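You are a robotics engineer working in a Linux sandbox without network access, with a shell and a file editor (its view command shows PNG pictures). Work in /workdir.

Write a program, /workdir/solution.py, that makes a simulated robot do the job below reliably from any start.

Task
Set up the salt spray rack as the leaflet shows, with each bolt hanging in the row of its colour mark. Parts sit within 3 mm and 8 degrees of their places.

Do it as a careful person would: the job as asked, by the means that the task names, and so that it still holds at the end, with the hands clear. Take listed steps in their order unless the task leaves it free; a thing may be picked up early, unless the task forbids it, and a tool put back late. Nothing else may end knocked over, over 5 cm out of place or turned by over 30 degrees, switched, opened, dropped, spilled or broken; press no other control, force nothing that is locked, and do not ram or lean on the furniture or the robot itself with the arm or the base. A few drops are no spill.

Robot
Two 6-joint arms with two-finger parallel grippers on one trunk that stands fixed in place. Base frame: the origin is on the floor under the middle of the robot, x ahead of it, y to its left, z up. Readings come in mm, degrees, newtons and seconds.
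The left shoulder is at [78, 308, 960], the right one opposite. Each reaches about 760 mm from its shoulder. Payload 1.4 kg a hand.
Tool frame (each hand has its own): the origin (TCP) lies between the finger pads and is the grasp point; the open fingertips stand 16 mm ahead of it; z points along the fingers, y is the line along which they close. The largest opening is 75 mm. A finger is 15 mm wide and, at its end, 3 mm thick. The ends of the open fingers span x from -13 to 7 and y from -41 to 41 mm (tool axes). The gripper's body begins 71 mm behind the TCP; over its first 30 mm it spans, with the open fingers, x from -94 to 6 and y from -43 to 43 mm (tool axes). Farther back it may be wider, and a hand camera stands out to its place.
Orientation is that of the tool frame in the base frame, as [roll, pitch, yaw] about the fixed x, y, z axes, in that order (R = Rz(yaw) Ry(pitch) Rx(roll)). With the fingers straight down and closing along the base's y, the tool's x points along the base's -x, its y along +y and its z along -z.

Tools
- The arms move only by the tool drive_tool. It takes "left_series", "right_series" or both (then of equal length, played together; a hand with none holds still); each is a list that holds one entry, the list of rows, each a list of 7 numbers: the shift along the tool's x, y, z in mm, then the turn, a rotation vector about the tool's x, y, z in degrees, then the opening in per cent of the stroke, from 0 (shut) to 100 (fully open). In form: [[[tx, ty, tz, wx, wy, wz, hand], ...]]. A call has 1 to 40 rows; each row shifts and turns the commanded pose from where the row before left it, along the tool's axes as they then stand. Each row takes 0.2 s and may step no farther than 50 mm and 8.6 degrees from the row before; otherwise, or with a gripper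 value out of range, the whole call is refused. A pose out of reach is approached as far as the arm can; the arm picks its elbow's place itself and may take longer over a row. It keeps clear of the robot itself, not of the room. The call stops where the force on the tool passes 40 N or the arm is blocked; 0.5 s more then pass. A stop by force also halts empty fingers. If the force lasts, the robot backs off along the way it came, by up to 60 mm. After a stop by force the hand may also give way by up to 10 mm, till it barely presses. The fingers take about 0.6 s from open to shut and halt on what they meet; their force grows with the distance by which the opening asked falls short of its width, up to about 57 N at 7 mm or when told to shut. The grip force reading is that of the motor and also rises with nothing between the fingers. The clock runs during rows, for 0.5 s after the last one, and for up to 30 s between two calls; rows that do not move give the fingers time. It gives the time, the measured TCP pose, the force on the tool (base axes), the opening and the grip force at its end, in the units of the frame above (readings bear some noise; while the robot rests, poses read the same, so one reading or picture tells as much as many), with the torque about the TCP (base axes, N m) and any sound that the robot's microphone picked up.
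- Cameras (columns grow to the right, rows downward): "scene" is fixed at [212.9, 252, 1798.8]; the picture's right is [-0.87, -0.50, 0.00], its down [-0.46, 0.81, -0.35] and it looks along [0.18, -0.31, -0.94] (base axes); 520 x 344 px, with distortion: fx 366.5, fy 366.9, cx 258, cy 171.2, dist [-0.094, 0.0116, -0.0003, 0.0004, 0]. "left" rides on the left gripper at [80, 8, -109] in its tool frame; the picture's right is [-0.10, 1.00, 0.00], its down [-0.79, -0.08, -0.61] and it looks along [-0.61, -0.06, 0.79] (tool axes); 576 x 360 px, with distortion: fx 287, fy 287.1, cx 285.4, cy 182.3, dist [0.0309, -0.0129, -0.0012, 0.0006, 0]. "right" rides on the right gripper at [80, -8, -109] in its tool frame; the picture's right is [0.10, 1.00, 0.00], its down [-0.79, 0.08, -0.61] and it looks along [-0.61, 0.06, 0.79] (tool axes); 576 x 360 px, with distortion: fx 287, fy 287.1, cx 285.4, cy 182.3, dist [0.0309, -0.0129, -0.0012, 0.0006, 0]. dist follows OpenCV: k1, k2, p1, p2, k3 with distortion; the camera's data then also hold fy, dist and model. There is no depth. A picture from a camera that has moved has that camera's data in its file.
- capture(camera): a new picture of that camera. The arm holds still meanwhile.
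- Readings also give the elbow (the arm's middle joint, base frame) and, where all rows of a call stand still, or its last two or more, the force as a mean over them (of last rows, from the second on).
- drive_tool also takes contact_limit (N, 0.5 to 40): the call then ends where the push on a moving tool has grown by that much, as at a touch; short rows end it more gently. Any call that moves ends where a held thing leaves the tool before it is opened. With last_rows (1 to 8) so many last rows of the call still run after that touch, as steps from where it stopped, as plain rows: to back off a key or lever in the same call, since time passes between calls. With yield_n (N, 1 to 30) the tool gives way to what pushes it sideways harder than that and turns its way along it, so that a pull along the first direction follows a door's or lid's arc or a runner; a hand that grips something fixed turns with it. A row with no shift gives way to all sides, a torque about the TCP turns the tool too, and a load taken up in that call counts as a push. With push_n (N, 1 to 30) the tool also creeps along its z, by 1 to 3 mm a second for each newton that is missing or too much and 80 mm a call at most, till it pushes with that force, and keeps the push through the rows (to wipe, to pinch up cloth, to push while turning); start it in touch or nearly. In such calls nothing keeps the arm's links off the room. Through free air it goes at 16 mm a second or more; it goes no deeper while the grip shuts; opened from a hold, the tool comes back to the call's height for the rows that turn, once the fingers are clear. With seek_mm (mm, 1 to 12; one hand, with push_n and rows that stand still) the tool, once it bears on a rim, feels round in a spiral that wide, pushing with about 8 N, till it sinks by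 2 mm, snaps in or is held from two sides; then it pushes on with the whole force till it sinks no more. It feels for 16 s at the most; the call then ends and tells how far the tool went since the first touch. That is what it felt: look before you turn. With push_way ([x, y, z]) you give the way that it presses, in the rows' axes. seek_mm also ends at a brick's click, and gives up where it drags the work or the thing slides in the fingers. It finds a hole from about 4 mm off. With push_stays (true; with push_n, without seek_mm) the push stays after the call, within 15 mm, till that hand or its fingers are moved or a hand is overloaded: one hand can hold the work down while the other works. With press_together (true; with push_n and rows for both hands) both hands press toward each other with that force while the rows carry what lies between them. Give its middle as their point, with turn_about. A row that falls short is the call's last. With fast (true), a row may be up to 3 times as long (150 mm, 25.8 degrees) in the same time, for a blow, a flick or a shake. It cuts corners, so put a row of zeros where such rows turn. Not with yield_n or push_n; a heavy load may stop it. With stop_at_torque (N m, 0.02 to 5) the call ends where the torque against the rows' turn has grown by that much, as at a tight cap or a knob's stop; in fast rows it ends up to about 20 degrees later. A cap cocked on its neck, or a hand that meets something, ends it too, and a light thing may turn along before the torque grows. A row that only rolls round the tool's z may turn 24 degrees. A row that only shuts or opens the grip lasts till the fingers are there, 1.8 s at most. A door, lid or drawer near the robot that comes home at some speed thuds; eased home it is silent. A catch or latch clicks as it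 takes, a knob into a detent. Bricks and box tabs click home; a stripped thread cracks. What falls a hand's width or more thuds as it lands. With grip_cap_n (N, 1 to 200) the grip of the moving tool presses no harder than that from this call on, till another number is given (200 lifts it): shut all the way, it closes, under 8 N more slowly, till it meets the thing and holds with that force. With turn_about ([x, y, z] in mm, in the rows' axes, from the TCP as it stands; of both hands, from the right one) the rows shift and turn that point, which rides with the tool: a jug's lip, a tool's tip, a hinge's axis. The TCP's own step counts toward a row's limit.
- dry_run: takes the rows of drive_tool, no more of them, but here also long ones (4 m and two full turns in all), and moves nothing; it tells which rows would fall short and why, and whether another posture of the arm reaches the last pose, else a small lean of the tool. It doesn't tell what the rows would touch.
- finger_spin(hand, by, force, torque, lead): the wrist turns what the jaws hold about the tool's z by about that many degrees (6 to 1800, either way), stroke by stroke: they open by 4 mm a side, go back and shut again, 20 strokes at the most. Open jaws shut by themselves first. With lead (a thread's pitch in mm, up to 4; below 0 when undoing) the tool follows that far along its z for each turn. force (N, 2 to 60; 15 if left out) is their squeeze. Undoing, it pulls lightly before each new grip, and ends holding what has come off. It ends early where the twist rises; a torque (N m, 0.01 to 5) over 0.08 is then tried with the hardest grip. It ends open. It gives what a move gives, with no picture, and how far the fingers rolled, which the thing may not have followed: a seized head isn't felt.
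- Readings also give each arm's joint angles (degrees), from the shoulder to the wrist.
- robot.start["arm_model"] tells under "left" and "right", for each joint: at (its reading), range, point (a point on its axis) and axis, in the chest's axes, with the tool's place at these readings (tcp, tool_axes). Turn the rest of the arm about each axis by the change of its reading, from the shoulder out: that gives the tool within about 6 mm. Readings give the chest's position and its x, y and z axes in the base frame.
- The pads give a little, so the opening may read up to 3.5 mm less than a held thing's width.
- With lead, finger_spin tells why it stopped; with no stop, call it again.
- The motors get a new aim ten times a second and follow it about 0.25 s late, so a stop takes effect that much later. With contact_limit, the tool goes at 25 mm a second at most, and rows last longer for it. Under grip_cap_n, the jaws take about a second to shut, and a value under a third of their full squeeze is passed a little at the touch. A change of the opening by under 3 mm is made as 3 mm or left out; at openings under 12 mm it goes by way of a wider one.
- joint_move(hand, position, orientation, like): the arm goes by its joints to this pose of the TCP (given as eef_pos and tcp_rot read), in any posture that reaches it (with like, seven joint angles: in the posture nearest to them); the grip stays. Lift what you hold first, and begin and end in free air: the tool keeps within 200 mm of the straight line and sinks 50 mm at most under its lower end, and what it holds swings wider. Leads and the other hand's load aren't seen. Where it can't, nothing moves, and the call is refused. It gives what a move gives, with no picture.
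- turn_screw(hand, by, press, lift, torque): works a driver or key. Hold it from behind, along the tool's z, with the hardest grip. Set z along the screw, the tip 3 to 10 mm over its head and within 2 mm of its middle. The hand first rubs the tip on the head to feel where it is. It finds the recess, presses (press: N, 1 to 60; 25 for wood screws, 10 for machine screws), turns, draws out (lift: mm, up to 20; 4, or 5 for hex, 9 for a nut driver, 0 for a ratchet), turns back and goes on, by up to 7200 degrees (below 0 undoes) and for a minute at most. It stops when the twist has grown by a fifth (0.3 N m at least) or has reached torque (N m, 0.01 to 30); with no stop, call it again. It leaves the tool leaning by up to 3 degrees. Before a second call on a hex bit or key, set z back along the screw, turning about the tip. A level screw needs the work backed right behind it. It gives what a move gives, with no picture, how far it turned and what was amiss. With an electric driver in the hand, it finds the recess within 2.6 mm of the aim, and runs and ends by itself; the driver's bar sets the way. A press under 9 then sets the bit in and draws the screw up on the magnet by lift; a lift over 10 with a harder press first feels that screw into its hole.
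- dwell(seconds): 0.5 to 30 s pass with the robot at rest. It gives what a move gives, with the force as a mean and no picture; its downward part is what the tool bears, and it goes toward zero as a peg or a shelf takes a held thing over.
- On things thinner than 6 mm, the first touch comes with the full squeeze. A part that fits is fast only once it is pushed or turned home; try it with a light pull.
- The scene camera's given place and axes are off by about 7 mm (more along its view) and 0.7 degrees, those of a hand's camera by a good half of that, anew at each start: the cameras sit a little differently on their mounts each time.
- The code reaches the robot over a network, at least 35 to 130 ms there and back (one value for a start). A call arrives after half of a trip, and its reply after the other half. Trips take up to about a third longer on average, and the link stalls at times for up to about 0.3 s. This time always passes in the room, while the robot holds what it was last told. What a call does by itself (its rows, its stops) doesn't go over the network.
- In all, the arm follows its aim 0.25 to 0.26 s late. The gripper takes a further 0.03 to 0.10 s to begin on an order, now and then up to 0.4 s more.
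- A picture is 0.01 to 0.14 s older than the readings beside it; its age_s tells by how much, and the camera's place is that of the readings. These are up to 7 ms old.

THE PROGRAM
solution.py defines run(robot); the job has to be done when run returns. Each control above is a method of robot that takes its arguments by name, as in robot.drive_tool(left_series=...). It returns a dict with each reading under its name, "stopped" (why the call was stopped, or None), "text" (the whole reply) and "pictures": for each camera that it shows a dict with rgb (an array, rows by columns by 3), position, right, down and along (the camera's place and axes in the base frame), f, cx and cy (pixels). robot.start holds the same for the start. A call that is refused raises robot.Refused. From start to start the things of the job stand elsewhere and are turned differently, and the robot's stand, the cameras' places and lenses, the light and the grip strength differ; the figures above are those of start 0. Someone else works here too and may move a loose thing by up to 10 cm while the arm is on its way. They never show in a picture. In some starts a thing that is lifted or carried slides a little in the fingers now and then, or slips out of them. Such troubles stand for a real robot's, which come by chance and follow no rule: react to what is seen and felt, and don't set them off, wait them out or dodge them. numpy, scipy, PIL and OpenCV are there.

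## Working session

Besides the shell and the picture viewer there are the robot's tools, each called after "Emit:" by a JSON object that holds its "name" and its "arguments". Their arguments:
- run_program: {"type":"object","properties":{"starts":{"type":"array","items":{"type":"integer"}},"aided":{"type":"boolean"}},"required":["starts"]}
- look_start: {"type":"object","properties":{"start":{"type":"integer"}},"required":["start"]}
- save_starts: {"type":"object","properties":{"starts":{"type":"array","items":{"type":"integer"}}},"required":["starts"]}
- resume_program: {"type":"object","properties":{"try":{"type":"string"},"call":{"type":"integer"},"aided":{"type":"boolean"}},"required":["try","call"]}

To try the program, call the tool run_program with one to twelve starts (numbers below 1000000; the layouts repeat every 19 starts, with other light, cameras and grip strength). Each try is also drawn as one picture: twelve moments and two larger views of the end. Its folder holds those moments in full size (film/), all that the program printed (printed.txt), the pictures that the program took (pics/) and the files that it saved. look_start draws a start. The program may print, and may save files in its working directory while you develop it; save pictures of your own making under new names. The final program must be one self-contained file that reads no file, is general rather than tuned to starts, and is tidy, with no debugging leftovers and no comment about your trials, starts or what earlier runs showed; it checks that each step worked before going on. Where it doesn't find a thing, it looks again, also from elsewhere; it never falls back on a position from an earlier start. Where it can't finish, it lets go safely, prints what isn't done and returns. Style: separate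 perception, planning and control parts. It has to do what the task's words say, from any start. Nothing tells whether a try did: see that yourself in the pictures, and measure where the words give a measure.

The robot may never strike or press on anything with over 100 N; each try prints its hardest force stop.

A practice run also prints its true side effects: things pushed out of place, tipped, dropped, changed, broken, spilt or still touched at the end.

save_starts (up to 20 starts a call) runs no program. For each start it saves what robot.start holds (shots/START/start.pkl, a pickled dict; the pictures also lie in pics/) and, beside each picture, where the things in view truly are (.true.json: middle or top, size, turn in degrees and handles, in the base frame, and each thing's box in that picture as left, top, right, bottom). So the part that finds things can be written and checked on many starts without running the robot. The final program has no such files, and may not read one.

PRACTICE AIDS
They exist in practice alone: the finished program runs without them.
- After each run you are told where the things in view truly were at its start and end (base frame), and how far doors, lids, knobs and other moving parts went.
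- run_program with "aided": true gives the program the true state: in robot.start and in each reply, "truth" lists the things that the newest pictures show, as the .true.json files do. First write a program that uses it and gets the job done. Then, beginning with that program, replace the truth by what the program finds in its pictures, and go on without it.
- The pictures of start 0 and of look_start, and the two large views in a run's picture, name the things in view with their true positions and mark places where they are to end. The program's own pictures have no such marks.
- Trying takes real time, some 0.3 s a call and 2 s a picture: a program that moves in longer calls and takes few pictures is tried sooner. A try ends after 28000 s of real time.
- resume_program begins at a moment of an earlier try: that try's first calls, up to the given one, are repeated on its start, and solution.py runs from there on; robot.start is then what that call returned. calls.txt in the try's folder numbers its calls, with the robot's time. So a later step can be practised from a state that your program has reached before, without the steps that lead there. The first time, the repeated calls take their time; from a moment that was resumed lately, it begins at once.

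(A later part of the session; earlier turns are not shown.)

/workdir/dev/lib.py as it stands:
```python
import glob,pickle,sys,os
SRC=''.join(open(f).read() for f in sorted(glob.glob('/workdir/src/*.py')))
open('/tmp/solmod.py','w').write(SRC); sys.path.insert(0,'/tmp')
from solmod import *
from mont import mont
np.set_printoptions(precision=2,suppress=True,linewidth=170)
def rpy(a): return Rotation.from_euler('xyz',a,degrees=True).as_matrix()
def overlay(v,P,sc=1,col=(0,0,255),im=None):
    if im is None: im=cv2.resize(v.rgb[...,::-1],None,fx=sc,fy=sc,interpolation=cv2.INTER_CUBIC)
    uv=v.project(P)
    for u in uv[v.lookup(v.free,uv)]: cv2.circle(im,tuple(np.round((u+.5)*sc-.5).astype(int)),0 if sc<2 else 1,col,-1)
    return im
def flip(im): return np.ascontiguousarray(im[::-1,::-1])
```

```bash
cd /workdir && grep -vE "^    look|refit|reach \[|arrive|examine|held err" runs/019_start114/log.txt | awk '/STEP a zinc/{c++} c>=2' | cut -c1-170 | head -70
```

```text
STEP a zinc bolt (-34, 92.0, 781.7) try 1
  hop 2.8 take 1.5 direct 2.8 arm -1 width 24.0 at 55.0 tilt 30 skew 0 goal
    at grip [ 0.4  -0.88 -0.21] [-0.14  0.   -0.04]
    gripped 23.4 56.9
    inspect  0.73 0.72 61 61 0.3 [-0.39 -1.09  0.13  1.09  0.15 -0.24] [-0.09 -1.22 -0.44  0.78  0.19 -1.14]
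    inspect  0.71 0.71 61 61 0.3 [ 0.35 -0.11 -0.19  0.22  0.34 -0.06] [ 0.95 -0.18 -1.02  0.2   0.55 -0.2 ]
    inspect  0.67 0.7 61 61 0.3 [-0.05 -0.15 -0.01  0.12 -0.02 -0.05] [-0.32 -0.39  0.48  0.51  0.22 -0.26]
    hover 5.3 [-0.16 -1.88 60.76 -0.29  0.06  0.01]
    lower 42 [-0.98  0.2  39.52 -0.28  0.22  0.11] [1.5, 0.5, 1.4]
    lower 26.5 [-0.59  0.96 23.24 -0.14  0.23  0.15] [-0.5, -0.2, 0.7]
    lower 10.2 [ 0.38 -0.17  5.9  -0.38  0.41  0.05] [1.3, 1.4, 1.7]
    placed [0.43 4.6 ]
STEP a yellow bolt (34, 47.0, 781.7) try 1
  hop 5.5 take 1.8 direct 5.5 arm -1 width 24.0 at 55.0 tilt 35 skew 0 goal
  hop 5.2 take 1.5 direct 5.2 arm -1 width 24.0 at 55.0 tilt 35 skew 0 goal
    at grip [-1.36  1.5   1.22] [0.35 0.14 0.22]
    gripped 23.4 56.5
    inspect  0.71 0.72 63 62 0.3 [-0.86  0.71  0.42 -0.59  0.23  0.09] [-0.66  0.76 -0.01 -0.37  0.52  0.69]
    inspect  0.76 0.76 63 63 0.4 [ 0.63 -0.01 -0.34 -0.07  0.62  0.03] [ 1.3  -0.01 -1.24 -0.08  1.08  0.21]
    inspect  0.76 0.75 63 63 0.3 [ 0.02  0.06 -0.03 -0.04  0.04  0.02] [ 0.56  0.02 -0.87 -0.1   0.34 -0.07]
    hover 3.7 [-0.96 -1.48 59.33 -0.07  0.32 -0.1 ]
    lower 42 [-0.67 -0.76 40.63 -0.31  0.23 -0.09] [1.3, 0.4, 1.1]
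    lower 27.6 [ 0.41 -1.48 27.29 -0.23  0.16 -0.24] [0.3, 0.9, 2.7]
    lower 14.3 [-0.11  0.58 15.25  0.01  0.13  0.04] [0.5, 0.9, 1.0]
    lower 2.7 [ 1.42 -0.56  3.85  0.09 -0.02 -0.09] [-5.7, -3.6, 1.8]
    placed [0.58 1.51]
STEP a yellow bolt (-34, 47.0, 781.7) try 1
  hop 2.6 take 0.9 direct 2.6 arm -1 width 24.0 at 55.0 tilt 25 skew 0 goal
    at grip [0.94 0.41 0.63] [-0.18 -0.09 -0.02]
    gripped 23.4 56.4
    inspect  0.66 0.68 61 61 0.2 [-0.06 -0.06  0.    0.36  0.52  0.03] [-0.19 -0.    0.6   0.22  1.01 -0.19]
    inspect  0.73 0.74 61 61 0.3 [ 0.53 -0.09 -0.18  0.12  0.56 -0.  ] [ 0.71 -0.08  0.2   0.18  1.26  0.03]
    inspect  0.69 0.69 61 61 0.3 [-0.04 -0.04 -0.01  0.02 -0.02 -0.01] [-0.61 -0.05  0.63  0.05 -0.21  0.01]
    hover 2.7 [-1.36  0.81 59.28 -0.1   0.41 -0.64]
    lower 42 [-0.89 -0.2  42.72 -0.    0.1   0.07] [-1.0, 0.9, 1.6]
    lower 29.7 [-1.08  0.14 28.27 -0.09  0.08  0.02] [1.1, 0.1, 1.6]
    lower 15.3 [-0.02 -1.02 13.28 -0.16  0.29 -0.13] [-2.4, 0.0, 0.0]
    lower 1.7 [ 1.01 -0.69  3.09  0.    0.08 -0.23] [2.6, 2.0, 4.5]
    placed [0.85 1.38]
STEP a black bolt (34, 2.0, 781.7) try 1
  hop 3.0 take 1.0 direct 3.0 arm -1 width 24.0 at 55.0 tilt 30 skew 0 goal
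  hop 4.2 take 1.5 direct 4.2 arm -1 width 24.0 at 55.0 tilt 45 skew 0 goal
    at grip [-0.09  0.41 -0.91] [0.21 0.4  0.05]
    gripped 23.4 57.1
    inspect  0.75 0.75 59 59 0.2 [ 0.36  0.03 -0.26 -0.08  0.89 -0.24] [ 0.66  0.02 -0.42 -0.04  1.36 -0.2 ]
    inspect  0.73 0.73 59 59 0.1 [ 0.04  0.05 -0.09 -0.11  0.15  0.06] [-0.06  0.1   0.26 -0.08  0.37  0.2 ]
    inspect  0.66 0.68 59 59 0.4 [-0.01  0.03  0.01 -0.02 -0.01  0.01] [-0.74  0.1   0.67 -0.05 -0.53 -0.01]
    hover 4.1 [-0.09 -0.77 64.   -0.05  0.17  0.  ]
    lower 42 [-0.17 -1.1  37.54 -0.31  0.49  0.08] [0.8, 0.7, 1.1]
    lower 24.5 [ 0.45 -0.37 23.32 -0.03 -0.13 -0.02] [2.1, 0.5, 1.1]
    lower 10.3 [ 0.94 -1.72  4.79 -0.17  0.18 -0.13] [-0.6, -0.4, 2.0]
    placed [0.49 1.83]
STEP a black bolt (-34, 2.0, 781.7) try 1
  hop 4.0 take 1.5 direct 4.0 arm -1 width 24.0 at 55.0 tilt 45 skew 0 goal
    at grip [-2.25 -1.35 -0.17] [-0.02  0.23 -0.1 ]
    gripped 23.4 57.0
    inspect  0.78 0.79 57 56 0.4 [-0.68 -1.22  0.35  0.86 -0.16 -0.96] [-0.45 -1.35 -0.43  0.44 -0.34 -1.62]
    inspect  0.79 0.75 62 62 0.5 [-0.15 -0.09 -0.07  0.12 -0.06 -0.14] [ 0.75 -0.21 -1.22  0.07  0.23 -0.31]
    inspect  0.71 0.71 62 62 0.2 [ 0.   -0.01 -0.01  0.01  0.01 -0.02] [ 0.26 -0.13 -0.45  0.03  0.13 -0.31]
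    hover 7.2 [-3.21 -1.16 55.18 -0.69  0.79 -0.44]
    lower 42 [ 0.49  0.61 41.12 -0.29  0.15  0.05] [1.3, 1.3, 1.8]
    lower 28.1 [ 0.36  0.66 27.42 -0.24  0.21  0.03] [0.3, 0.0, 0.6]
    lower 14.4 [ 0.2   1.21 13.91 -0.21  0.09  0.07] [0.4, -1.1, 0.8]
    lower 6.2 [ 1.19  1.58  7.13 -0.08  0.09  0.14] [0.6, -0.2, 2.1]
    placed [1.33 0.69]
STEP the collector tube (28.0, -98.0, 757.0) try 1
  hop 34.8 take 4.2 direct 1000.6 arm -1 width 32 at 72.0 tilt 0 skew 0 (array([ 352., -542.,  756.]), array([-0.71, -0.71,  0.  ]))
    at grip [ 0.65 -1.14 -1.7 ] [-0.06 -0.2  -0.16]
    gripped 31.2 16.6
    inspect  0.78 0.78 50 50 0.0 [-0.43 -0.53  0.16  0.    0.14  0.41] [-0.45 -0.53  0.2   0.    0.17  0.41]
```

View /workdir/v/a.png

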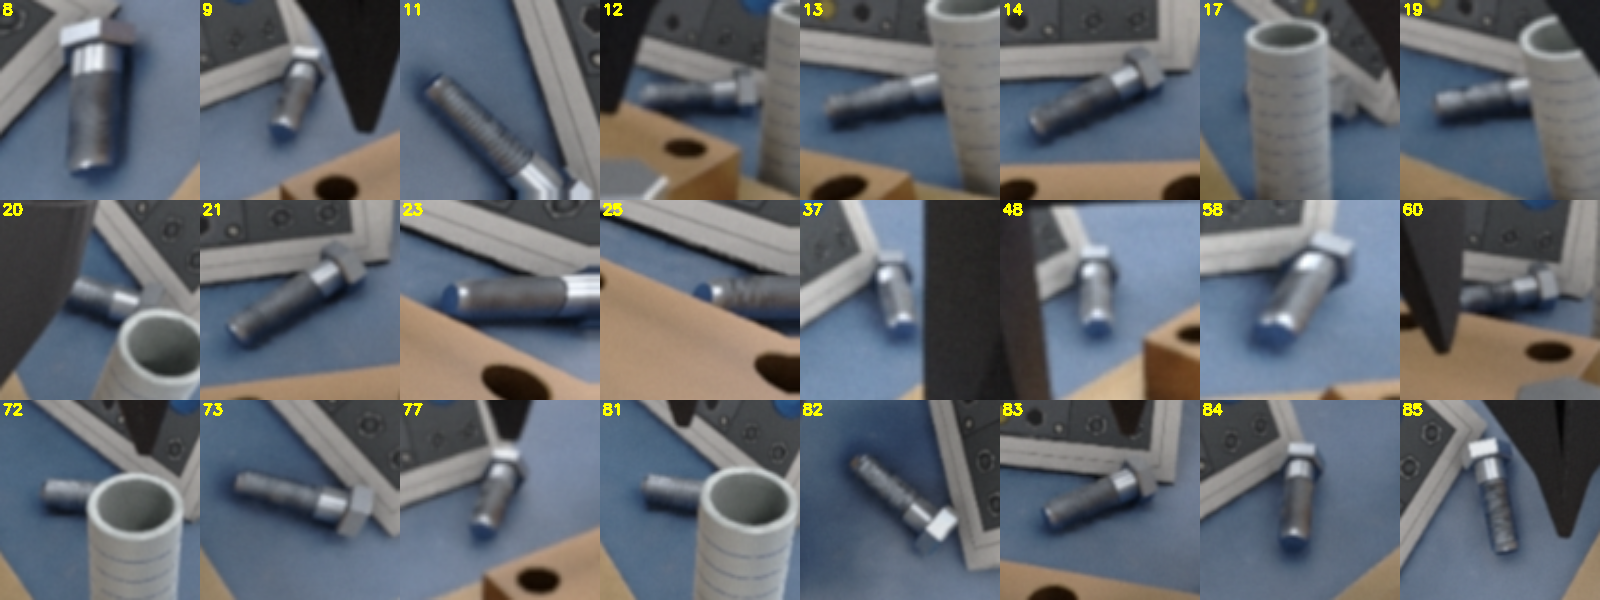

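```bash
cd /workdir && grep -vE "^    look|reach \[|arrive|held err|lower|at grip|hover|None 0.0" runs/019_start114/log.txt | awk '/STEP the funnel/{c++} c>=1' | cut -c1-170 | head -60
```

```text
STEP the funnel (28.0, -98.0, 830.5) try 1
  hop 1.1 take 0.6 direct 1.1 arm -1 width 56 at 43.0 tilt 25 skew 0 goal
    refit funnel 0.8 121 [ 0.5   0.05  0.06  0.04 -0.05 -0.  ]
    gripped 55.5 9.6
    inspect  0.75 0.75 91 91 0.1 [-0.15 -0.09  0.06  0.16 -0.03 -0.08] [-0.15 -0.11  0.03  0.12 -0.05 -0.22]
    inspect  0.77 0.77 91 91 0.1 [-0.1  -0.06  0.04  0.05 -0.09 -0.02] [-0.19 -0.06  0.18  0.03 -0.11 -0.06]
    inspect  0.73 0.73 91 91 0.1 [ 0.01  0.04 -0.   -0.02  0.01  0.01] [ 0.01  0.14  0.02 -0.05  0.04  0.1 ]
    refit base 0.67 65 [-1.07 -0.46 -0.08 -0.   -0.01  0.  ]
    refit funnel 0.81 108 [-1.04 -0.9  -0.52  0.12 -0.94 -0.03]
    placed [1.86 0.95]
    refit nut 0.65 268 [-0.42 -0.13  0.04  0.29  0.65 -0.33]
    refit nut 0.71 200 [-0.09 -0.15  0.25  0.5   0.13  1.24]
    refit deck 0.69 916 [ 0.31  0.17 -0.04  0.15 -0.16  0.63]
    refit bolt 0.56 134 [ 0.44  0.55 -0.32  0.14  0.07  0.6 ]
    refit bolt 0.62 185 [ 0.11  0.6  -0.29  0.22 -0.1   0.28]
    refit bolt 0.61 139 [ 0.09  0.42 -0.07  0.36 -0.09  0.34]
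    refit bolt 0.66 223 [-0.13  0.61  0.22  0.78 -1.55  0.46]
    refit bolt 0.66 112 [-0.31  0.03  0.3  -0.26 -0.69  1.3 ]
    refit bolt 0.67 238 [-1.03 -0.28  0.15 -0.14  1.01 -0.92]
    refit tube 0.75 163 [-0.   -0.49  0.41 -0.02 -1.16  0.05]
    refit funnel 0.73 257 [-0.98 -0.2   0.33  0.14  0.36  0.01]
STEP a zinc bolt (-34, 92.0, 781.7) try 2
  hop 26.9 take 17.5 direct 26.9 arm 1 width 27.7 at 55.0 tilt 15 skew 0 goal
    refit bolt 0.53 66 [-0.35 -0.06 -0.11  0.23  1.22  0.55]
    gripped 26.4 57.6
    inspect  0.63 0.72 52 41 0.3 [ 0.17  0.2  -0.01  0.07  0.47  0.42] [-0.69  0.1   1.93  0.07  0.99  0.53]
a place is out of reach
a place is out of reach
a place is out of reach
a place is out of reach
a zinc bolt: a place is out of reach
STEP a zinc bolt (-34, 92.0, 781.7) try 3
    refit nut 0.53 159 [-0.06  0.36 -0.21 -0.13  0.03 -0.81]
    refit nut 0.61 83 [-0.28  0.4  -0.15 -0.13 -0.15  0.02]
    refit deck 0.63 903 [-0.48 -0.36  0.29 -0.08 -0.23 -0.34]
    refit bolt 0.54 135 [ 0.49 -0.96 -0.01 -0.28 -0.17  0.45]
    refit bolt 0.6 125 [-0.07 -0.26  0.07  0.22  0.55  1.04]
    refit bolt 0.63 248 [-0.62 -0.63  0.51 -0.    0.47  0.62]
    refit bolt 0.66 126 [-0.4   0.    0.12  0.59 -0.14 -0.31]
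    refit bolt 0.7 213 [-1.03  0.06  0.42  0.51  0.36 -0.8 ]
    refit tube 0.68 123 [-0.12 -0.05  0.17  0.03  0.02  0.  ]
    refit funnel 0.72 153 [-0.92 -0.57 -0.2   0.88  1.63 -0.  ]
    refit bolt 0.16 246 [ 0.51 -3.11  0.44 -1.01  1.77 -6.48]
    refit bolt 0.05 36 [ 0.68  0.09  0.09  0.08  0.41 -0.43]
    refit bolt 0.0 25 [ 0.  0. -0. -0. -0.  0.]
STEP a zinc bolt (-34, 92.0, 781.7) try 4
    refit nut 0.59 140 [ 0.24  0.35  0.13  0.03  0.13 -0.64]
    refit nut 0.66 193 [ 0.34  0.15 -0.07  0.62  0.06 -0.84]
    refit deck 0.68 582 [ 0.12 -0.05 -0.16 -0.14 -0.08 -0.01]
    refit bolt 0.63 94 [-0.47  0.5  -0.05  0.41  0.5  -0.25]
    refit bolt 0.64 296 [-0.22 -0.06 -0.05 -0.03 -0.2  -0.19]
    refit bolt 0.66 139 [-0.01  0.57 -0.03  0.27  0.35  0.18]
    refit bolt 0.74 195 [ 0.03 -0.16 -0.13 -0.07 -0.35  0.52]
    refit tube 0.63 138 [-0.23  0.57  0.    0.22  0.25  0.01]
    refit funnel 0.72 333 [-0.06  1.31  0.53 -0.83 -0.71  0.07]
    refit bolt 0.22 350 [-1.68 -2.02  1.29 -0.33  1.04 -6.57]
    refit bolt 0.13 375 [-0.77  0.9  -0.17 -2.23 -0.88 -8.66]
    refit bolt 0.1 370 [ -0.37  -0.3   -0.6   -0.28  -0.24 -12.52]
    refit bolt 0.15 351 [ 0.36 -0.07  0.64  0.19  0.72 -3.17]
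    refit bolt 0.13 301 [ -0.18   0.04  -0.02  -0.21  -0.59 -17.23]
```

```bash
cd /workdir && grep -vE "refit|reach \[|held err|examine" runs/019_start114/log.txt | awk '/STEP a zinc bolt \(-34, 92.0, 781.7\) try 2/{c++} c>=1' | cut -c1-150 | head -24;  grep -E "found|missed|hop" runs/019_start114/log.txt | tail -5 | cut -c1-150; cat dev/show.py | head -40
```

```text
STEP a zinc bolt (-34, 92.0, 781.7) try 2
  hop 26.9 take 17.5 direct 26.9 arm 1 width 27.7 at 55.0 tilt 15 skew 0 goal
    look 100 l t 552.4 0.56 988 [ 1.41  0.06  0.07 -0.15 -0.17  0.31]
    arrive [-0.67  0.22 -0.16  0.08  0.08 -0.4 ]
    at grip [-0.64 -0.02  0.59] [0.24 0.17 0.09]
    gripped 26.4 57.6
    look 101 l t 557.2 0.55 959 [-0.23 -0.31  0.21  0.11 -0.03 -0.05]
    inspect  0.63 0.72 52 41 0.3 [ 0.17  0.2  -0.01  0.07  0.47  0.42] [-0.69  0.1   1.93  0.07  0.99  0.53]
a place is out of reach
a place is out of reach
a place is out of reach
a place is out of reach
a zinc bolt: a place is out of reach
STEP a zinc bolt (-34, 92.0, 781.7) try 3
    look 102 l t 571.9 0.5 877 [ 0.67  1.07  0.43 -0.05  0.13  0.33]
    look 103 l t 574.4 0.57 926 [-0.25  0.32 -0.09  0.16  0.08 -0.04]
    look 104 l t 576.5 0.54 881 [-0.3   0.08 -0.35  0.06  0.04 -0.15]
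    look 105 l t 579.7 0.51 997 [ 0.28 -0.04 -0.52  0.01  0.09  0.05]
    look 106 l t 582.8 0.46 784 [ 0.15 -0.37  0.37  0.03  0.05  0.1 ]
STEP a zinc bolt (-34, 92.0, 781.7) try 4
    look 107 l t 600.9 0.53 771 [-0.16 -0.73  0.85 -0.03  0.01 -0.01]
    look 108 l t 603.5 0.57 932 [ 2.13 -0.65 -0.34 -0.08 -0.53  0.01]
    look 109 l t 606.6 0.51 346 [-1.11 -0.15  0.18 -0.01  0.17  0.02]
    look 110 l t 609.4 0.57 870 [-0.91  0.09 -0.21 -0.04  0.1  -0.05]
  found bolt None [478.33  20.28 817.08] [-0.01  0.02  1.  ]
  found bolt None [478.8   19.66 816.81] [-0.01 -0.    1.  ]
  found bolt zinc [475.67  19.98 816.28] [-0.01  0.    1.  ]
  hop 35.4 take 22.3 direct 35.4 arm 1 width 26.8 at 55.0 tilt 6 skew 0 goal
a zinc bolt: the fingers missed the bolt
from lib import *
KN={k.name:k for k in KINDS}
def load(run,n):
    d=pickle.load(open(f'/workdir/runs/{run}/v{n:03d}.pkl','rb'))
    v=View(dict(rgb=cv2.imdecode(d['rgb'],1),f=d['focal'][0],fy=d['focal'][1],cx=d['centre'][0],cy=d['centre'][1],right=d['R'][:,0],down=d['R'][:,1],along=d['R'][:,2],position=d['p']))
    v.mount=Pose(*d['mount']); v.tool=v.pose@v.mount.inv(); v.opening=d['opening']; v.board=Pose(*d['board'])
    v.free&=~v.cover([Body(hand_shape(d['opening']),v.tool)],3)
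    v.parts=[Part(KN[n],Pose(R,p)) for n,R,p in d['parts']]
    return v
def crop(v,bodies,centre=None,half=(70,70),sc=4,both=True):
    raw=cv2.resize(v.rgb[...,::-1],None,fx=sc,fy=sc,interpolation=cv2.INTER_CUBIC); im=raw.copy()
    for b in bodies: overlay(v,b.edges(v.pose.p)[0],sc,im=im)
    c=v.project(v.tool(vec(0,0,30)) if centre is None else centre).astype(int)
    c=np.clip(c,half,np.array([576,360])-half)
    cut=lambda a:flip(a[(c[1]-half[1])*sc:(c[1]+half[1])*sc,(c[0]-half[0])*sc:(c[0]+half[0])*sc])
    return np.vstack([cut(raw),cut(im)]) if both else cut(im)
if __name__=='__main__':
    run=sys.argv[1]; ims=[]; full='-f' in sys.argv
    for n in [int(a) for a in sys.argv[2:] if a[0]!='-']:
        v=load(run,n); bodies=v.parts+[Body(base_shape(),v.board)]
        if full:
            im=cv2.resize(v.rgb[...,::-1],None,fx=1.,fy=1.)
            if '-r' not in sys.argv:
                for b in bodies: overlay(v,b.edges(v.pose.p)[0],1,im=im)
            im=flip(im)
        else: im=crop(v,bodies,half=(45,55))
        cv2.putText(im,str(n),(4,18),0,.6,(0,255,255),2); ims.append(im)
    k=3 if full else 5
    while len(ims)%k and len(ims)>k: ims.append(0*ims[0])
    cv2.imwrite('/workdir/v/a.png',np.vstack([np.hstack(ims[i:i+k]) for i in range(0,len(ims),k)]))
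```

View /workdir/runs/019_start114/film.png

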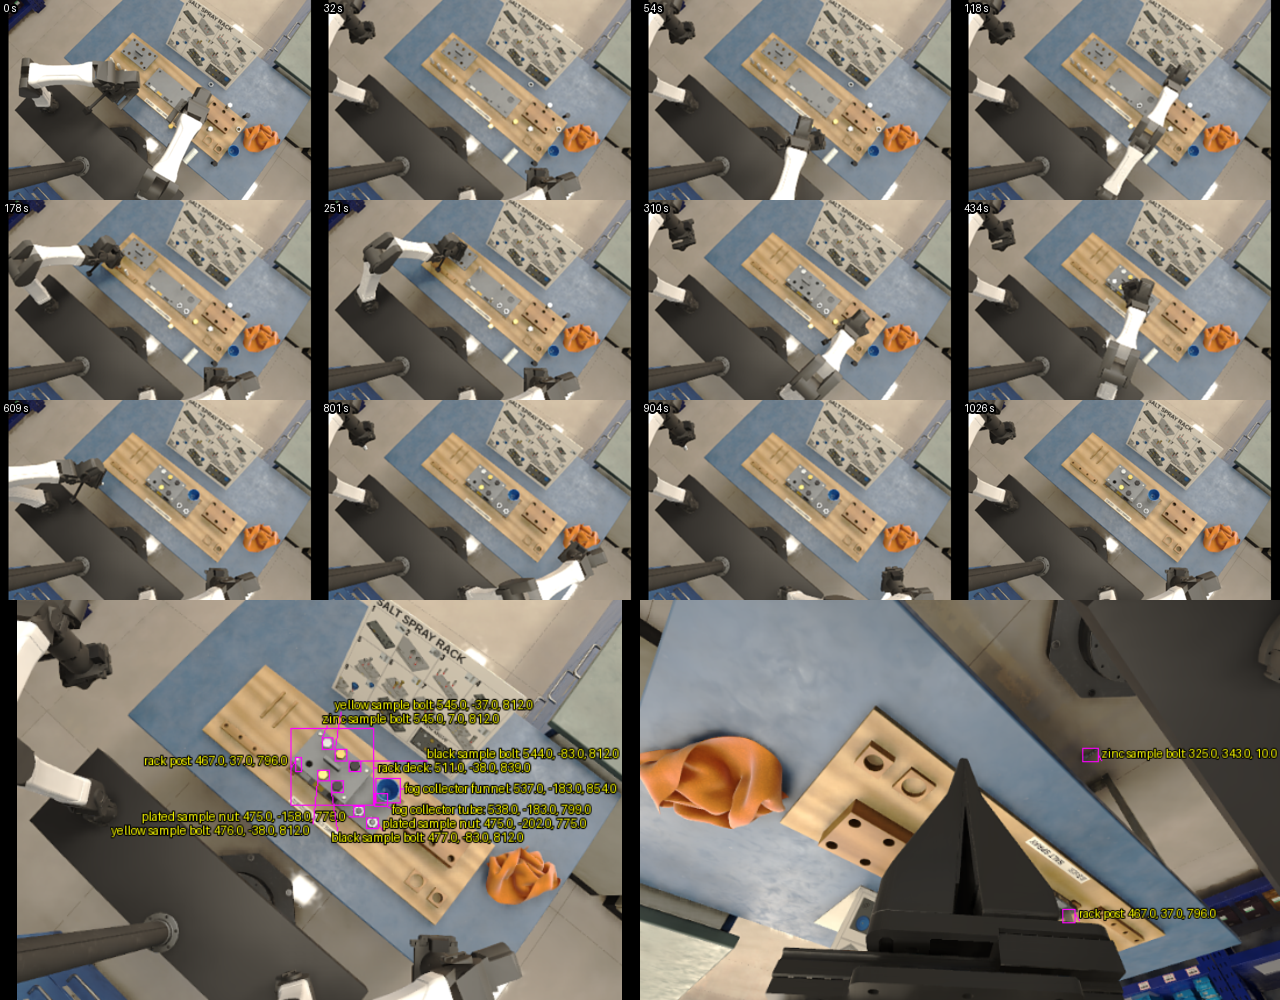

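```bash
cd /workdir && grep -vE "reach \[|held err|None 0.0|refit (nut|deck|tube|funnel|post)" runs/019_start114/log.txt | awk '/STEP a zinc bolt \(-34, 92.0, 781.7\) try 4/{c++} c>=1' | grep -nE "STEP|found|missed|hop|examine|refit bolt 0.[345]|look" | awk '/look/{l=$0; next} {print substr(l,1,22) " | " substr($0,1,140)}' | head -60; cd dev; python3 show.py 019_start114 101 102 103 107 112 113 -f -r
```

```text
 | 1:STEP a zinc bolt (-34, 92.0, 781.7) try 4
17:    look 122 r t 64 | 29:  examine [ 628. -520.] False bolt 0.44 3 (array([ 625.86, -521.99,  749.58]), array([0.84, 0.54, 0.07]))
17:    look 122 r t 64 | 30:  examine [ 568. -496.] False bolt 0.47 2 (array([ 596.88, -501.94,  750.36]), array([0.92, 0.39, 0.06]))
17:    look 122 r t 64 | 31:  examine [ 536. -532.] False bolt 0.38 3 (array([ 562.08, -499.93,  750.36]), array([0.81, 0.57, 0.13]))
17:    look 122 r t 64 | 32:  examine [ 628. -520.] True bolt 0.46 4 (array([ 622.12, -518.64,  756.58]), array([0.28, 0.9 , 0.32]))
17:    look 122 r t 64 | 33:  examine [ 568. -496.] True bolt 0.56 3 (array([ 597.66, -494.82,  757.13]), array([ 0.83,  0.1 , -0.56]))
17:    look 122 r t 64 | 34:  examine [ 536. -532.] True bolt 0.52 4 (array([ 567.42, -505.11,  763.21]), array([0.56, 0.51, 0.65]))
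17:    look 122 r t 64 | 35:STEP a zinc bolt (-34, 92.0, 781.7) try 5
40:    look 127 r t 68 | 41:    refit bolt 0.49 24 [-0.23 -0.19 -0.35 -0.78 -0.   -1.06]
40:    look 127 r t 68 | 42:  found bolt None [478.33  20.28 817.08] [-0.01  0.02  1.  ]
40:    look 127 r t 68 | 49:  examine [ 540. -160.] False bolt 0.07 0 (array([ 534.93, -150.97,  774.99]), array([ 0.82, -0.57,  0.  ]))
40:    look 127 r t 68 | 50:  examine [ 636. -524.] False bolt 0.43 2 (array([ 627.3 , -522.04,  751.52]), array([0.84, 0.51, 0.17]))
40:    look 127 r t 68 | 51:  examine [ 636. -524.] True bolt 0.49 5 (array([ 628.92, -523.51,  766.76]), array([0.75, 0.35, 0.56]))
40:    look 127 r t 68 | 52:  examine [ 540. -160.] True bolt 0.1 1 (array([ 534.47, -153.08,  777.25]), array([ 0.92, -0.38, -0.01]))
40:    look 127 r t 68 | 53:  examine [ 580. -488.] True bolt 0.53 1 (array([ 589.49, -495.2 ,  761.3 ]), array([ 0.81,  0.28, -0.51]))
40:    look 127 r t 68 | 54:STEP a zinc bolt (-34, 92.0, 781.7) try 6
59:    look 132 r t 71 | 66:  examine [ 572. -492.] False bolt 0.49 2 (array([ 590.54, -492.89,  747.87]), array([ 0.88,  0.48, -0.  ]))
59:    look 132 r t 71 | 67:  examine [ 600. -492.] False bolt 0.48 3 (array([ 603.23, -504.61,  753.77]), array([0.64, 0.76, 0.06]))
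59:    look 132 r t 71 | 68:  examine [ 580. -540.] False bolt 0.43 1 (array([ 614.46, -525.  ,  748.2 ]), array([0.74, 0.66, 0.13]))
59:    look 132 r t 71 | 69:  examine [ 616. -532.] False bolt 0.56 5 (array([ 636.43, -530.35,  755.56]), array([0.96, 0.27, 0.1 ]))
59:    look 132 r t 71 | 70:  examine [ 572. -492.] True bolt 0.58 4 (array([ 596.37, -498.98,  763.57]), array([ 0.63,  0.4 , -0.66]))
59:    look 132 r t 71 | 71:  examine [ 600. -492.] True bolt 0.61 5 (array([ 598.31, -498.23,  761.98]), array([ 0.65,  0.39, -0.66]))
59:    look 132 r t 71 | 72:  examine [ 616. -532.] True bolt 0.46 1 (array([ 618.78, -518.56,  753.54]), array([0.28, 0.87, 0.41]))
59:    look 132 r t 71 | 73:STEP a zinc bolt (-34, 92.0, 781.7) try 7
89:    look 148 r t 77 | 90:    refit bolt 0.54 82 [-0.31 -0.21 -0.09  0.37 -0.48 -0.37]
89:    look 148 r t 77 | 102:  examine [ 644. -532.] False bolt 0.42 1 (array([ 662.36, -530.58,  752.41]), array([0.97, 0.21, 0.15]))
89:    look 148 r t 77 | 103:  examine [ 612. -532.] False bolt 0.43 1 (array([ 626.86, -521.03,  752.48]), array([0.97, 0.21, 0.15]))
89:    look 148 r t 77 | 104:  examine [ 540. -500.] False bolt 0.73 9 (array([ 567.04, -491.85,  750.55]), array([0.89, 0.46, 0.  ]))
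89:    look 148 r t 77 | 105:  examine [ 540. -568.] False bolt 0.59 8 (array([ 538.75, -558.01,  749.23]), array([-0.16,  0.99, -0.05]))
89:    look 148 r t 77 | 106:  examine [ 540. -500.] True bolt 0.7 9 (array([ 566.44, -492.44,  750.33]), array([0.88, 0.46, 0.05]))
89:    look 148 r t 77 | 107:  examine [ 644. -532.] True bolt 0.58 6 (array([ 622.76, -531.68,  771.32]), array([0.31, 0.33, 0.89]))
89:    look 148 r t 77 | 108:  examine [ 612. -532.] True bolt 0.65 10 (array([ 611.92, -531.47,  774.82]), array([0.29, 0.37, 0.88]))
89:    look 148 r t 77 | 109:STEP a zinc bolt (-34, 92.0, 781.7) try 8
114:    look 153 r t 8 | 115:    refit bolt 0.41 22 [-0.19 -0.4  -0.68  0.11  0.21 -1.2 ]
114:    look 153 r t 8 | 116:  found bolt None [478.8   19.66 816.81] [-0.01 -0.    1.  ]
114:    look 153 r t 8 | 123:  examine [ 632. -524.] False bolt 0.47 4 (array([ 646.07, -533.74,  751.55]), array([0.91, 0.37, 0.17]))
114:    look 153 r t 8 | 124:  examine [ 588. -488.] False bolt 0.43 2 (array([ 598.26, -503.1 ,  751.82]), array([0.85, 0.53, 0.07]))
114:    look 153 r t 8 | 125:  examine [ 528. -524.] False bolt 0.47 2 (array([ 560.27, -493.5 ,  750.02]), array([0.82, 0.56, 0.12]))
114:    look 153 r t 8 | 126:  examine [ 632. -524.] True bolt 0.52 4 (array([ 646.64, -533.56,  749.89]), array([0.89, 0.38, 0.25]))
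114:    look 153 r t 8 | 127:  examine [ 588. -488.] True bolt 0.63 4 (array([ 590.99, -496.62,  762.4 ]), array([ 0.87,  0.19, -0.46]))
114:    look 153 r t 8 | 128:  examine [ 528. -524.] True bolt 0.42 1 (array([ 559.21, -494.29,  751.38]), array([0.82, 0.57, 0.03]))
114:    look 153 r t 8 | 129:STEP a zinc bolt (-34, 92.0, 781.7) try 9
134:    look 158 r t 8 | 141:  examine [ 628. -536.] False bolt 0.39 1 (array([ 640.38, -525.94,  751.53]), array([0.92, 0.33, 0.2 ]))
134:    look 158 r t 8 | 142:  examine [ 628. -536.] True bolt 0.4 1 (array([ 628.02, -527.32,  759.98]), array([0.85, 0.27, 0.46]))
134:    look 158 r t 8 | 143:STEP a zinc bolt (-34, 92.0, 781.7) try 10
159:    look 174 r t 9 | 160:    refit bolt 0.57 109 [ 0.42  0.58  0.15  0.09  0.06 -0.5 ]
159:    look 174 r t 9 | 172:  examine [ 640. -516.] False bolt 0.49 4 (array([ 628.12, -523.36,  747.97]), array([0.88, 0.46, 0.13]))
159:    look 174 r t 9 | 173:  examine [ 580. -544.] False bolt 0.47 3 (array([ 620.98, -527.31,  751.5 ]), array([0.9 , 0.44, 0.03]))
159:    look 174 r t 9 | 174:  examine [ 532. -548.] False bolt 0.54 6 (array([ 538.58, -553.19,  747.98]), array([ 0.02,  1.  , -0.08]))
159:    look 174 r t 9 | 175:  examine [ 552. -496.] False bolt 0.65 2 (array([ 588.84, -489.98,  748.62]), array([0.96, 0.25, 0.09]))
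159:    look 174 r t 9 | 176:  examine [504. 228.] False bolt 0.39 0 (array([539.26, 222.39, 766.32]), array([0.99, 0.03, 0.12]))
159:    look 174 r t 9 | 177:  examine [ 640. -516.] True bolt 0.47 3 (array([ 617.55, -516.15,  752.34]), array([0.41, 0.81, 0.42]))
159:    look 174 r t 9 | 178:  examine [ 580. -544.] True bolt 0.39 1 (array([ 618.51, -528.18,  748.59]), array([0.82, 0.51, 0.25]))
159:    look 174 r t 9 | 179:  examine [ 532. -548.] True bolt 0.59 7 (array([ 538.95, -556.47,  747.91]), array([ 0.11,  0.97, -0.23]))
159:    look 174 r t 9 | 180:STEP a zinc bolt (-34, 92.0, 781.7) try 11
185:    look 179 r t 9 | 192:  examine [ 608. -496.] False bolt 0.44 1 (array([ 576.55, -491.03,  747.48]), array([0.92, 0.38, 0.1 ]))
185:    look 179 r t 9 | 193:STEP a zinc bolt (-34, 92.0, 781.7) try 12
198:    look 184 r t 9 | 199:    refit bolt 0.42 38 [-2.55 -0.2  -1.21 -0.28 -0.42 14.72]
198:    look 184 r t 9 | 200:  found bolt zinc [475.67  19.98 816.28] [-0.01  0.    1.  ]
198:    look 184 r t 9 | 201:STEP a zinc bolt (-34, 92.0, 781.7) try 13
```

View /workdir/v/a.png

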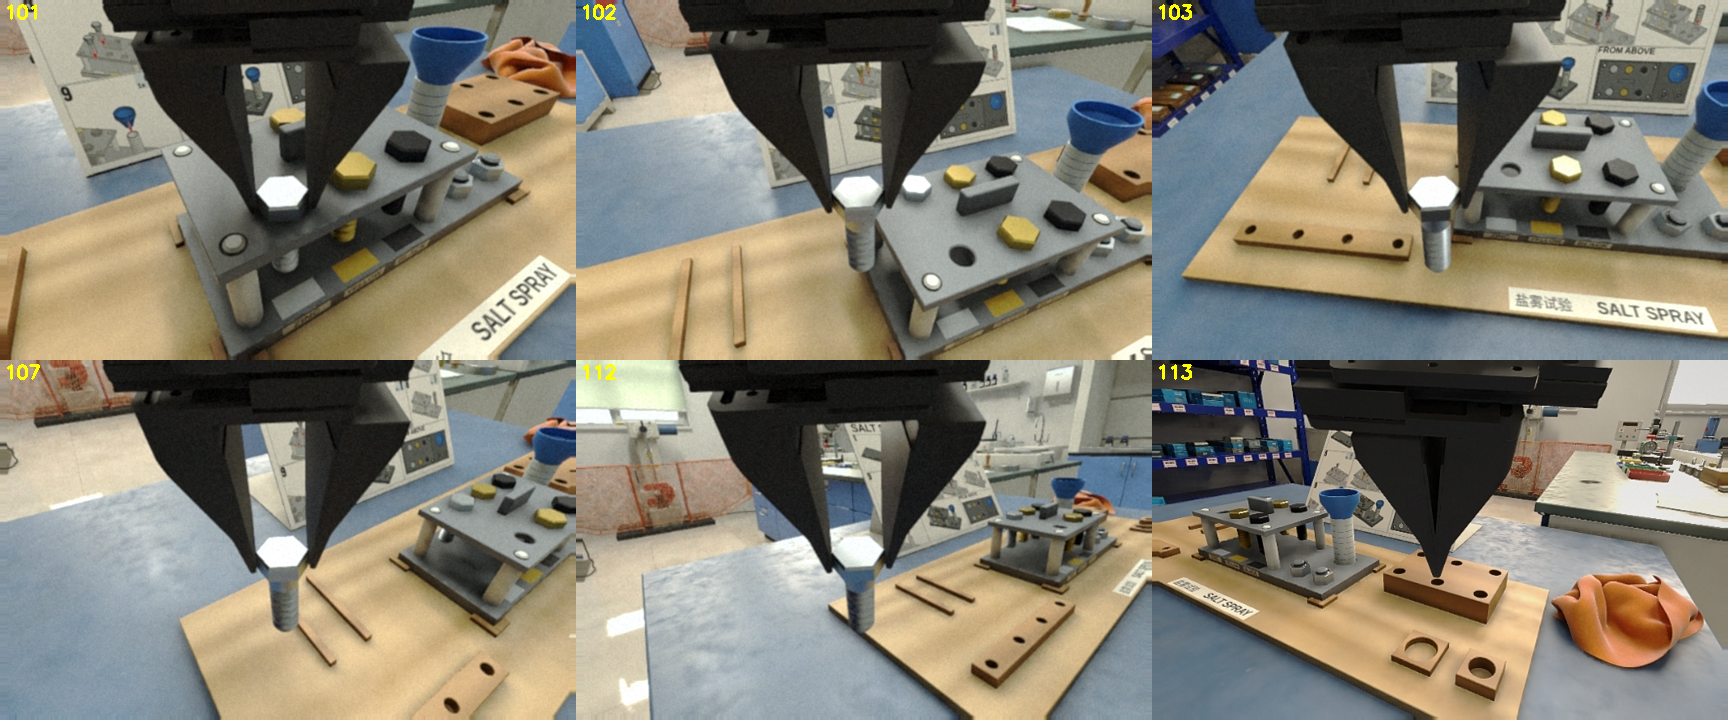

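```bash
cd /workdir && cat src/c_vision.py | sed -n 60,185p; grep -B1 -hE "^  found" runs/01[4-9]*/log.txt | grep refit | awk '{print $2,$3,$4}' | sort -k3 -n | head -20 | tr '\n' ';'
```

```text
        above = np.maximum(strength - 1.2 * self.grain, 0)
        return above / (above + 4), strength

    def normals(self, points, steps):
        """Pixels of edge samples, the edge's normals there, and how much each sample counts."""
        pixels = self.project(points)
        along = (self.project(points + .1 * steps) - pixels) * 10
        return pixels, unit(along)[..., ::-1] * [-1, 1], np.minimum(norm(along) / 3, 1)

    def match(self, points, steps, reach):
        """For each edge sample: the offset to the nearest clear edge (px), its gradient by the
        sample's place (px/mm), its weight, and the weight that a perfect match would have."""
        pixels, normals, full = self.normals(points, steps)
        full = full * self.lookup(self.free, pixels)
        offsets = np.arange(-reach - .5, reach + .6, .5)
        probes = (pixels[:, None] + offsets[:, None] * normals[:, None]).astype(np.float32)
        clear, strength = self.contrast(cv2.remap(self.tensor, probes, None, cv2.INTER_LINEAR), normals[:, None])
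        peak = (strength[:, 1:-1] > strength[:, :-2]) & (strength[:, 1:-1] >= strength[:, 2:])
        clear = peak * (clear * self.lookup(self.free, probes))[:, 1:-1]
        best, row = (clear * np.exp(-(offsets[1:-1] / reach) ** 2)).argmax(1), np.arange(len(points))
        before, at, after = (strength[row, best + k] for k in range(3))
        offset = offsets[best + 1] + np.clip(.25 * (before - after) / np.minimum(before - 2 * at + after, -1e-6), -.5, .5)
        local = (points - self.pose.p) @ self.pose.R
        depth, scaled = np.maximum(local[:, 2:], 15), normals * self.focal
        gradient = np.hstack([scaled, -(scaled * local[:, :2]).sum(1, keepdims=True) / depth]) / depth
        return offset, gradient @ self.pose.R.T, clear[row, best] * full, full


class Fit:
    """Outcome of an edge fit: the pose, its information matrix, and the amounts of edge in sight and matched.

    share is the matched part of what is in sight; traced is the same with faint edges counted as well."""

    def __init__(self, pose, information, visible, matched, faint):
        self.pose, self.information, self.visible, self.matched = pose, information, visible, matched
        self.share, self.traced = matched / (visible + 3), faint / (visible + 3)


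def information(shift, turn, frame=np.eye(3)):
    """Information matrix of a twist with these standard deviations along a frame's axes."""
    matrix = np.zeros((6, 6))
    matrix[:3, :3] = frame @ np.diag(np.ones(3) / np.square(shift)) @ frame.T
    matrix[3:, 3:] = frame @ np.diag(np.ones(3) / np.square(turn)) @ frame.T
    return matrix


def fit_edges(observe, pose, prior, belief, reaches):
    """Moves a pose till its edges lie on those in the pictures, held by a belief about a prior pose.

    observe(pose, reach) gives the matches: offsets, their Jacobian by a twist and a swell, weights, full weights."""
    belief = block_diag(belief, 1)
    for reach in reaches:
        offset, jacobian, weight, full = observe(pose, reach)
        step, scale, pull = np.zeros(7), max(reach / 3, .6), belief[:, :6] @ pose.twist_to(prior)
        for _ in range(3):
            robust = weight / (1 + ((offset - jacobian @ step) / scale) ** 2) / (1.5 * scale) ** 2
            gained = jacobian.T @ (jacobian * robust[:, None])
            step = np.linalg.solve(gained + belief, jacobian.T @ (robust * offset) + pull)
        pose = pose.moved(step[:6])
    met = weight * np.exp(-(offset - jacobian @ step) ** 2 / 1.5)
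    return Fit(pose, gained[:6, :6], full.sum(), met.sum(), (4 * met * full / (full + 3 * weight + 1e-9)).sum())


def matches(view, points, steps, reach, centre, swell=0.):
    """Edge matches with their Jacobian by a twist of the samples about a centre, and by a swell of that share
    in size: how large a small thing looks tells little of its distance."""
    if not len(points):
        return np.zeros(0), np.zeros((0, 7)), np.zeros(0), np.zeros(0)
    offset, gradient, weight, full = view.match(points, steps, reach)
    growth = swell * ((points - points.mean(0)) * gradient).sum(1, keepdims=True)
    return offset, np.hstack([gradient, np.radians(np.cross(points - centre, gradient)), growth]), weight, full


def fit_body(shape, pose, views, belief, others=(), reaches=(5, 4, 3, 2, 2), prior=None, offset=Pose()):
    """The pose that fits the views best, of a frame in which the shape has the given offset."""
    sights, swell = {}, .4 / np.ptp(np.vstack(shape.hulls), axis=0)[:2].max()

    def observe(at, reach):
        if reach not in sights:
            back = at.inv()
            sights[reach] = [(back(points), steps @ at.R) for points, steps in (
                Body(shape, at @ offset).edges(view.pose.p, others) for view in views)]
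        return joined([matches(view, at(points), steps @ at.R.T, reach, at.p, swell)
                       for view, (points, steps) in zip(views, sights[reach])])

    return fit_edges(observe, pose, prior or pose, belief, reaches)


def visible_edges(view, bodies, screens=()):
    """Edge samples of all bodies that lie in front of the camera and are not hidden."""
    points, steps = joined([body.edges(view.pose.p) for body in bodies])
    pixels = view.project(points)
    keep = (np.abs(pixels - view.centre) < view.centre + 60).all(1)
    for body in (*bodies, *screens):
        keep[keep] = ~body.hides(points[keep], view.pose.p)
    return points[keep], steps[keep]


def fit_carrier(sights, mount, prior, belief, starts, reaches):
    """The pose of a frame that carries a camera, from (view, points, steps) seen by that camera."""
    def observe(at, reach, thin=1):
        found = []
        for view, points, steps in sights:
            view.pose = at @ mount
            offset, jacobian, weight, full = matches(view, points[::thin], steps[::thin], reach, at.p)
            found.append((offset, -jacobian, weight, full))
        return joined(found)

    if len(starts) > 1:
        thin = 1 + sum(len(sight[1]) for sight in sights) // 400
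        rough = [fit_edges(lambda at, reach: observe(at, reach, thin), start, prior, belief, (10, 7, 4, 2))
                 for start in starts]
        starts = [max(rough, key=lambda fit: fit.matched).pose]
    fit = fit_edges(observe, starts[0], prior, belief, reaches)
    for view, _, _ in sights:
        view.pose = fit.pose @ mount
    return fit


def scatter(pose, covariance, count):
    """The pose and others drawn about it."""
    twists = np.random.default_rng(0).multivariate_normal(np.zeros(6), covariance, count - 1)
    return [pose] + [pose.moved(twist) for twist in twists]
bolt 0.41 22;bolt 0.49 24;post 0.53 34;nut 0.32 35;bolt 0.42 38;nut 0.25 50;nut 0.29 57;bolt 0.4 61;bolt 0.6 62;bolt 0.6 62;nut 0.3 72;bolt 0.23 74;post 0.47 78;bolt 0.17 83;bolt 0.61 95;bolt 0.13 96;post 0.42 121;bolt 0.64 148;bolt 0.66 157;bolt 0.45 165;
```

```bash
cd /workdir && grep -nE "STEP|^    look" runs/019_start121/log.txt | awk '/STEP/{printf "\n%s %s %s: ", $2,$3,$NF; next} {printf "%s ", $3}' | tail -16; grep -n "leaflet_shape" -A12 src/b_models.py | head -40; cat dev/y1.py | head -12
```

```text
the deck 1: 55 56 57 58 59 
a zinc 1: 60 61 62 63 64 
a zinc 1: 65 66 67 68 69 70 71 72 73 74 75 76 77 78 79 80 
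a zinc 2: 81 82 83 84 85 
a zinc 3: 86 87 88 89 90 
a zinc 4: 91 92 93 94 95 96 97 98 99 100 101 102 103 104 105 106 
a zinc 5: 107 108 109 110 111 
a zinc 6: 112 113 114 115 116 
a zinc 7: 117 118 119 120 121 122 123 124 125 126 127 128 129 130 131 132 
a zinc 8: 133 134 135 136 137 
a zinc 9: 138 139 140 141 142 
a zinc 10: 143 144 145 146 147 148 149 150 151 152 153 154 155 156 157 158 
a zinc 11: 159 160 161 162 163 
a zinc 12: 164 165 166 167 168 
a zinc 13: 169 170 171 172 173 174 175 176 177 178 179 180 181 182 183 184 
a zinc 14: 185 186 187 188 189 44:def leaflet_shape(half=210.):
45-    """The leaflet on its stand; the origin lies under the middle of its lower edge."""
46-    side = ((0, TABLE_Z), (0, 746), (148, 1002), (152, 1000), (170, TABLE_Z))
47-    shape = Shape(12).solid([(x, y, z) for y in (-half, half) for x, z in side])
48-    return shape.loop([(0, -half, 746), (0, half, 746), (148, half, 1002), (148, -half, 1002)])
49-
50-
51-def base_shape():
52-    shape = Shape(4).box(-60, 60, -140, 140, BOARD_Z, BASE_Z, foot=True).ring(16.7, BASE_Z, *SOCKET)
53-    for x, y in POST_HOLES:
54-        shape.ring(5.1, BASE_Z, x, y)
55-    for x, y in PINS:
56-        shape.cone(6.1, BASE_Z, 6.1, 788, x, y).ring(6.1, 788, x, y)
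from show import *
import re,io,contextlib,glob,time
B={0:(510,-85),1:(510,-85),2:(410,-135),3:(460,-85),4:(460,-85),11:(460,-85),5:(460,65),6:(460,-135),7:(360,15),8:(410,-85),18:(410,-85),9:(510,15),16:(510,15),10:(460,-35),13:(460,-35),12:(510,-35),14:(510,-35),17:(510,-35),15:(360,-35)}
def inspects(run):
    L=open(f'/workdir/runs/{run}/log.txt').read().split('\n'); prev=0
    for a,b in zip(L,L[1:]):
        if 'gripped' in a: prev=0
        if a.startswith('    look') and b.startswith('    inspect'):
            w=b.replace('SLID','').split(); yield int(a.split()[1]), prev, 'SLID' in b, b
            prev=float(w[2] if 'SLID' in b else w[1])
def trial(run,n,before):
    v=load(run,n); w=World(v.board); w.parts=v.parts[:-1]; bx,by=B[int(run.split('start')[1])%19]; w.platform.pose=v.board@Pose(None,(-bx,-by,0)); p=v.parts[-1]
```

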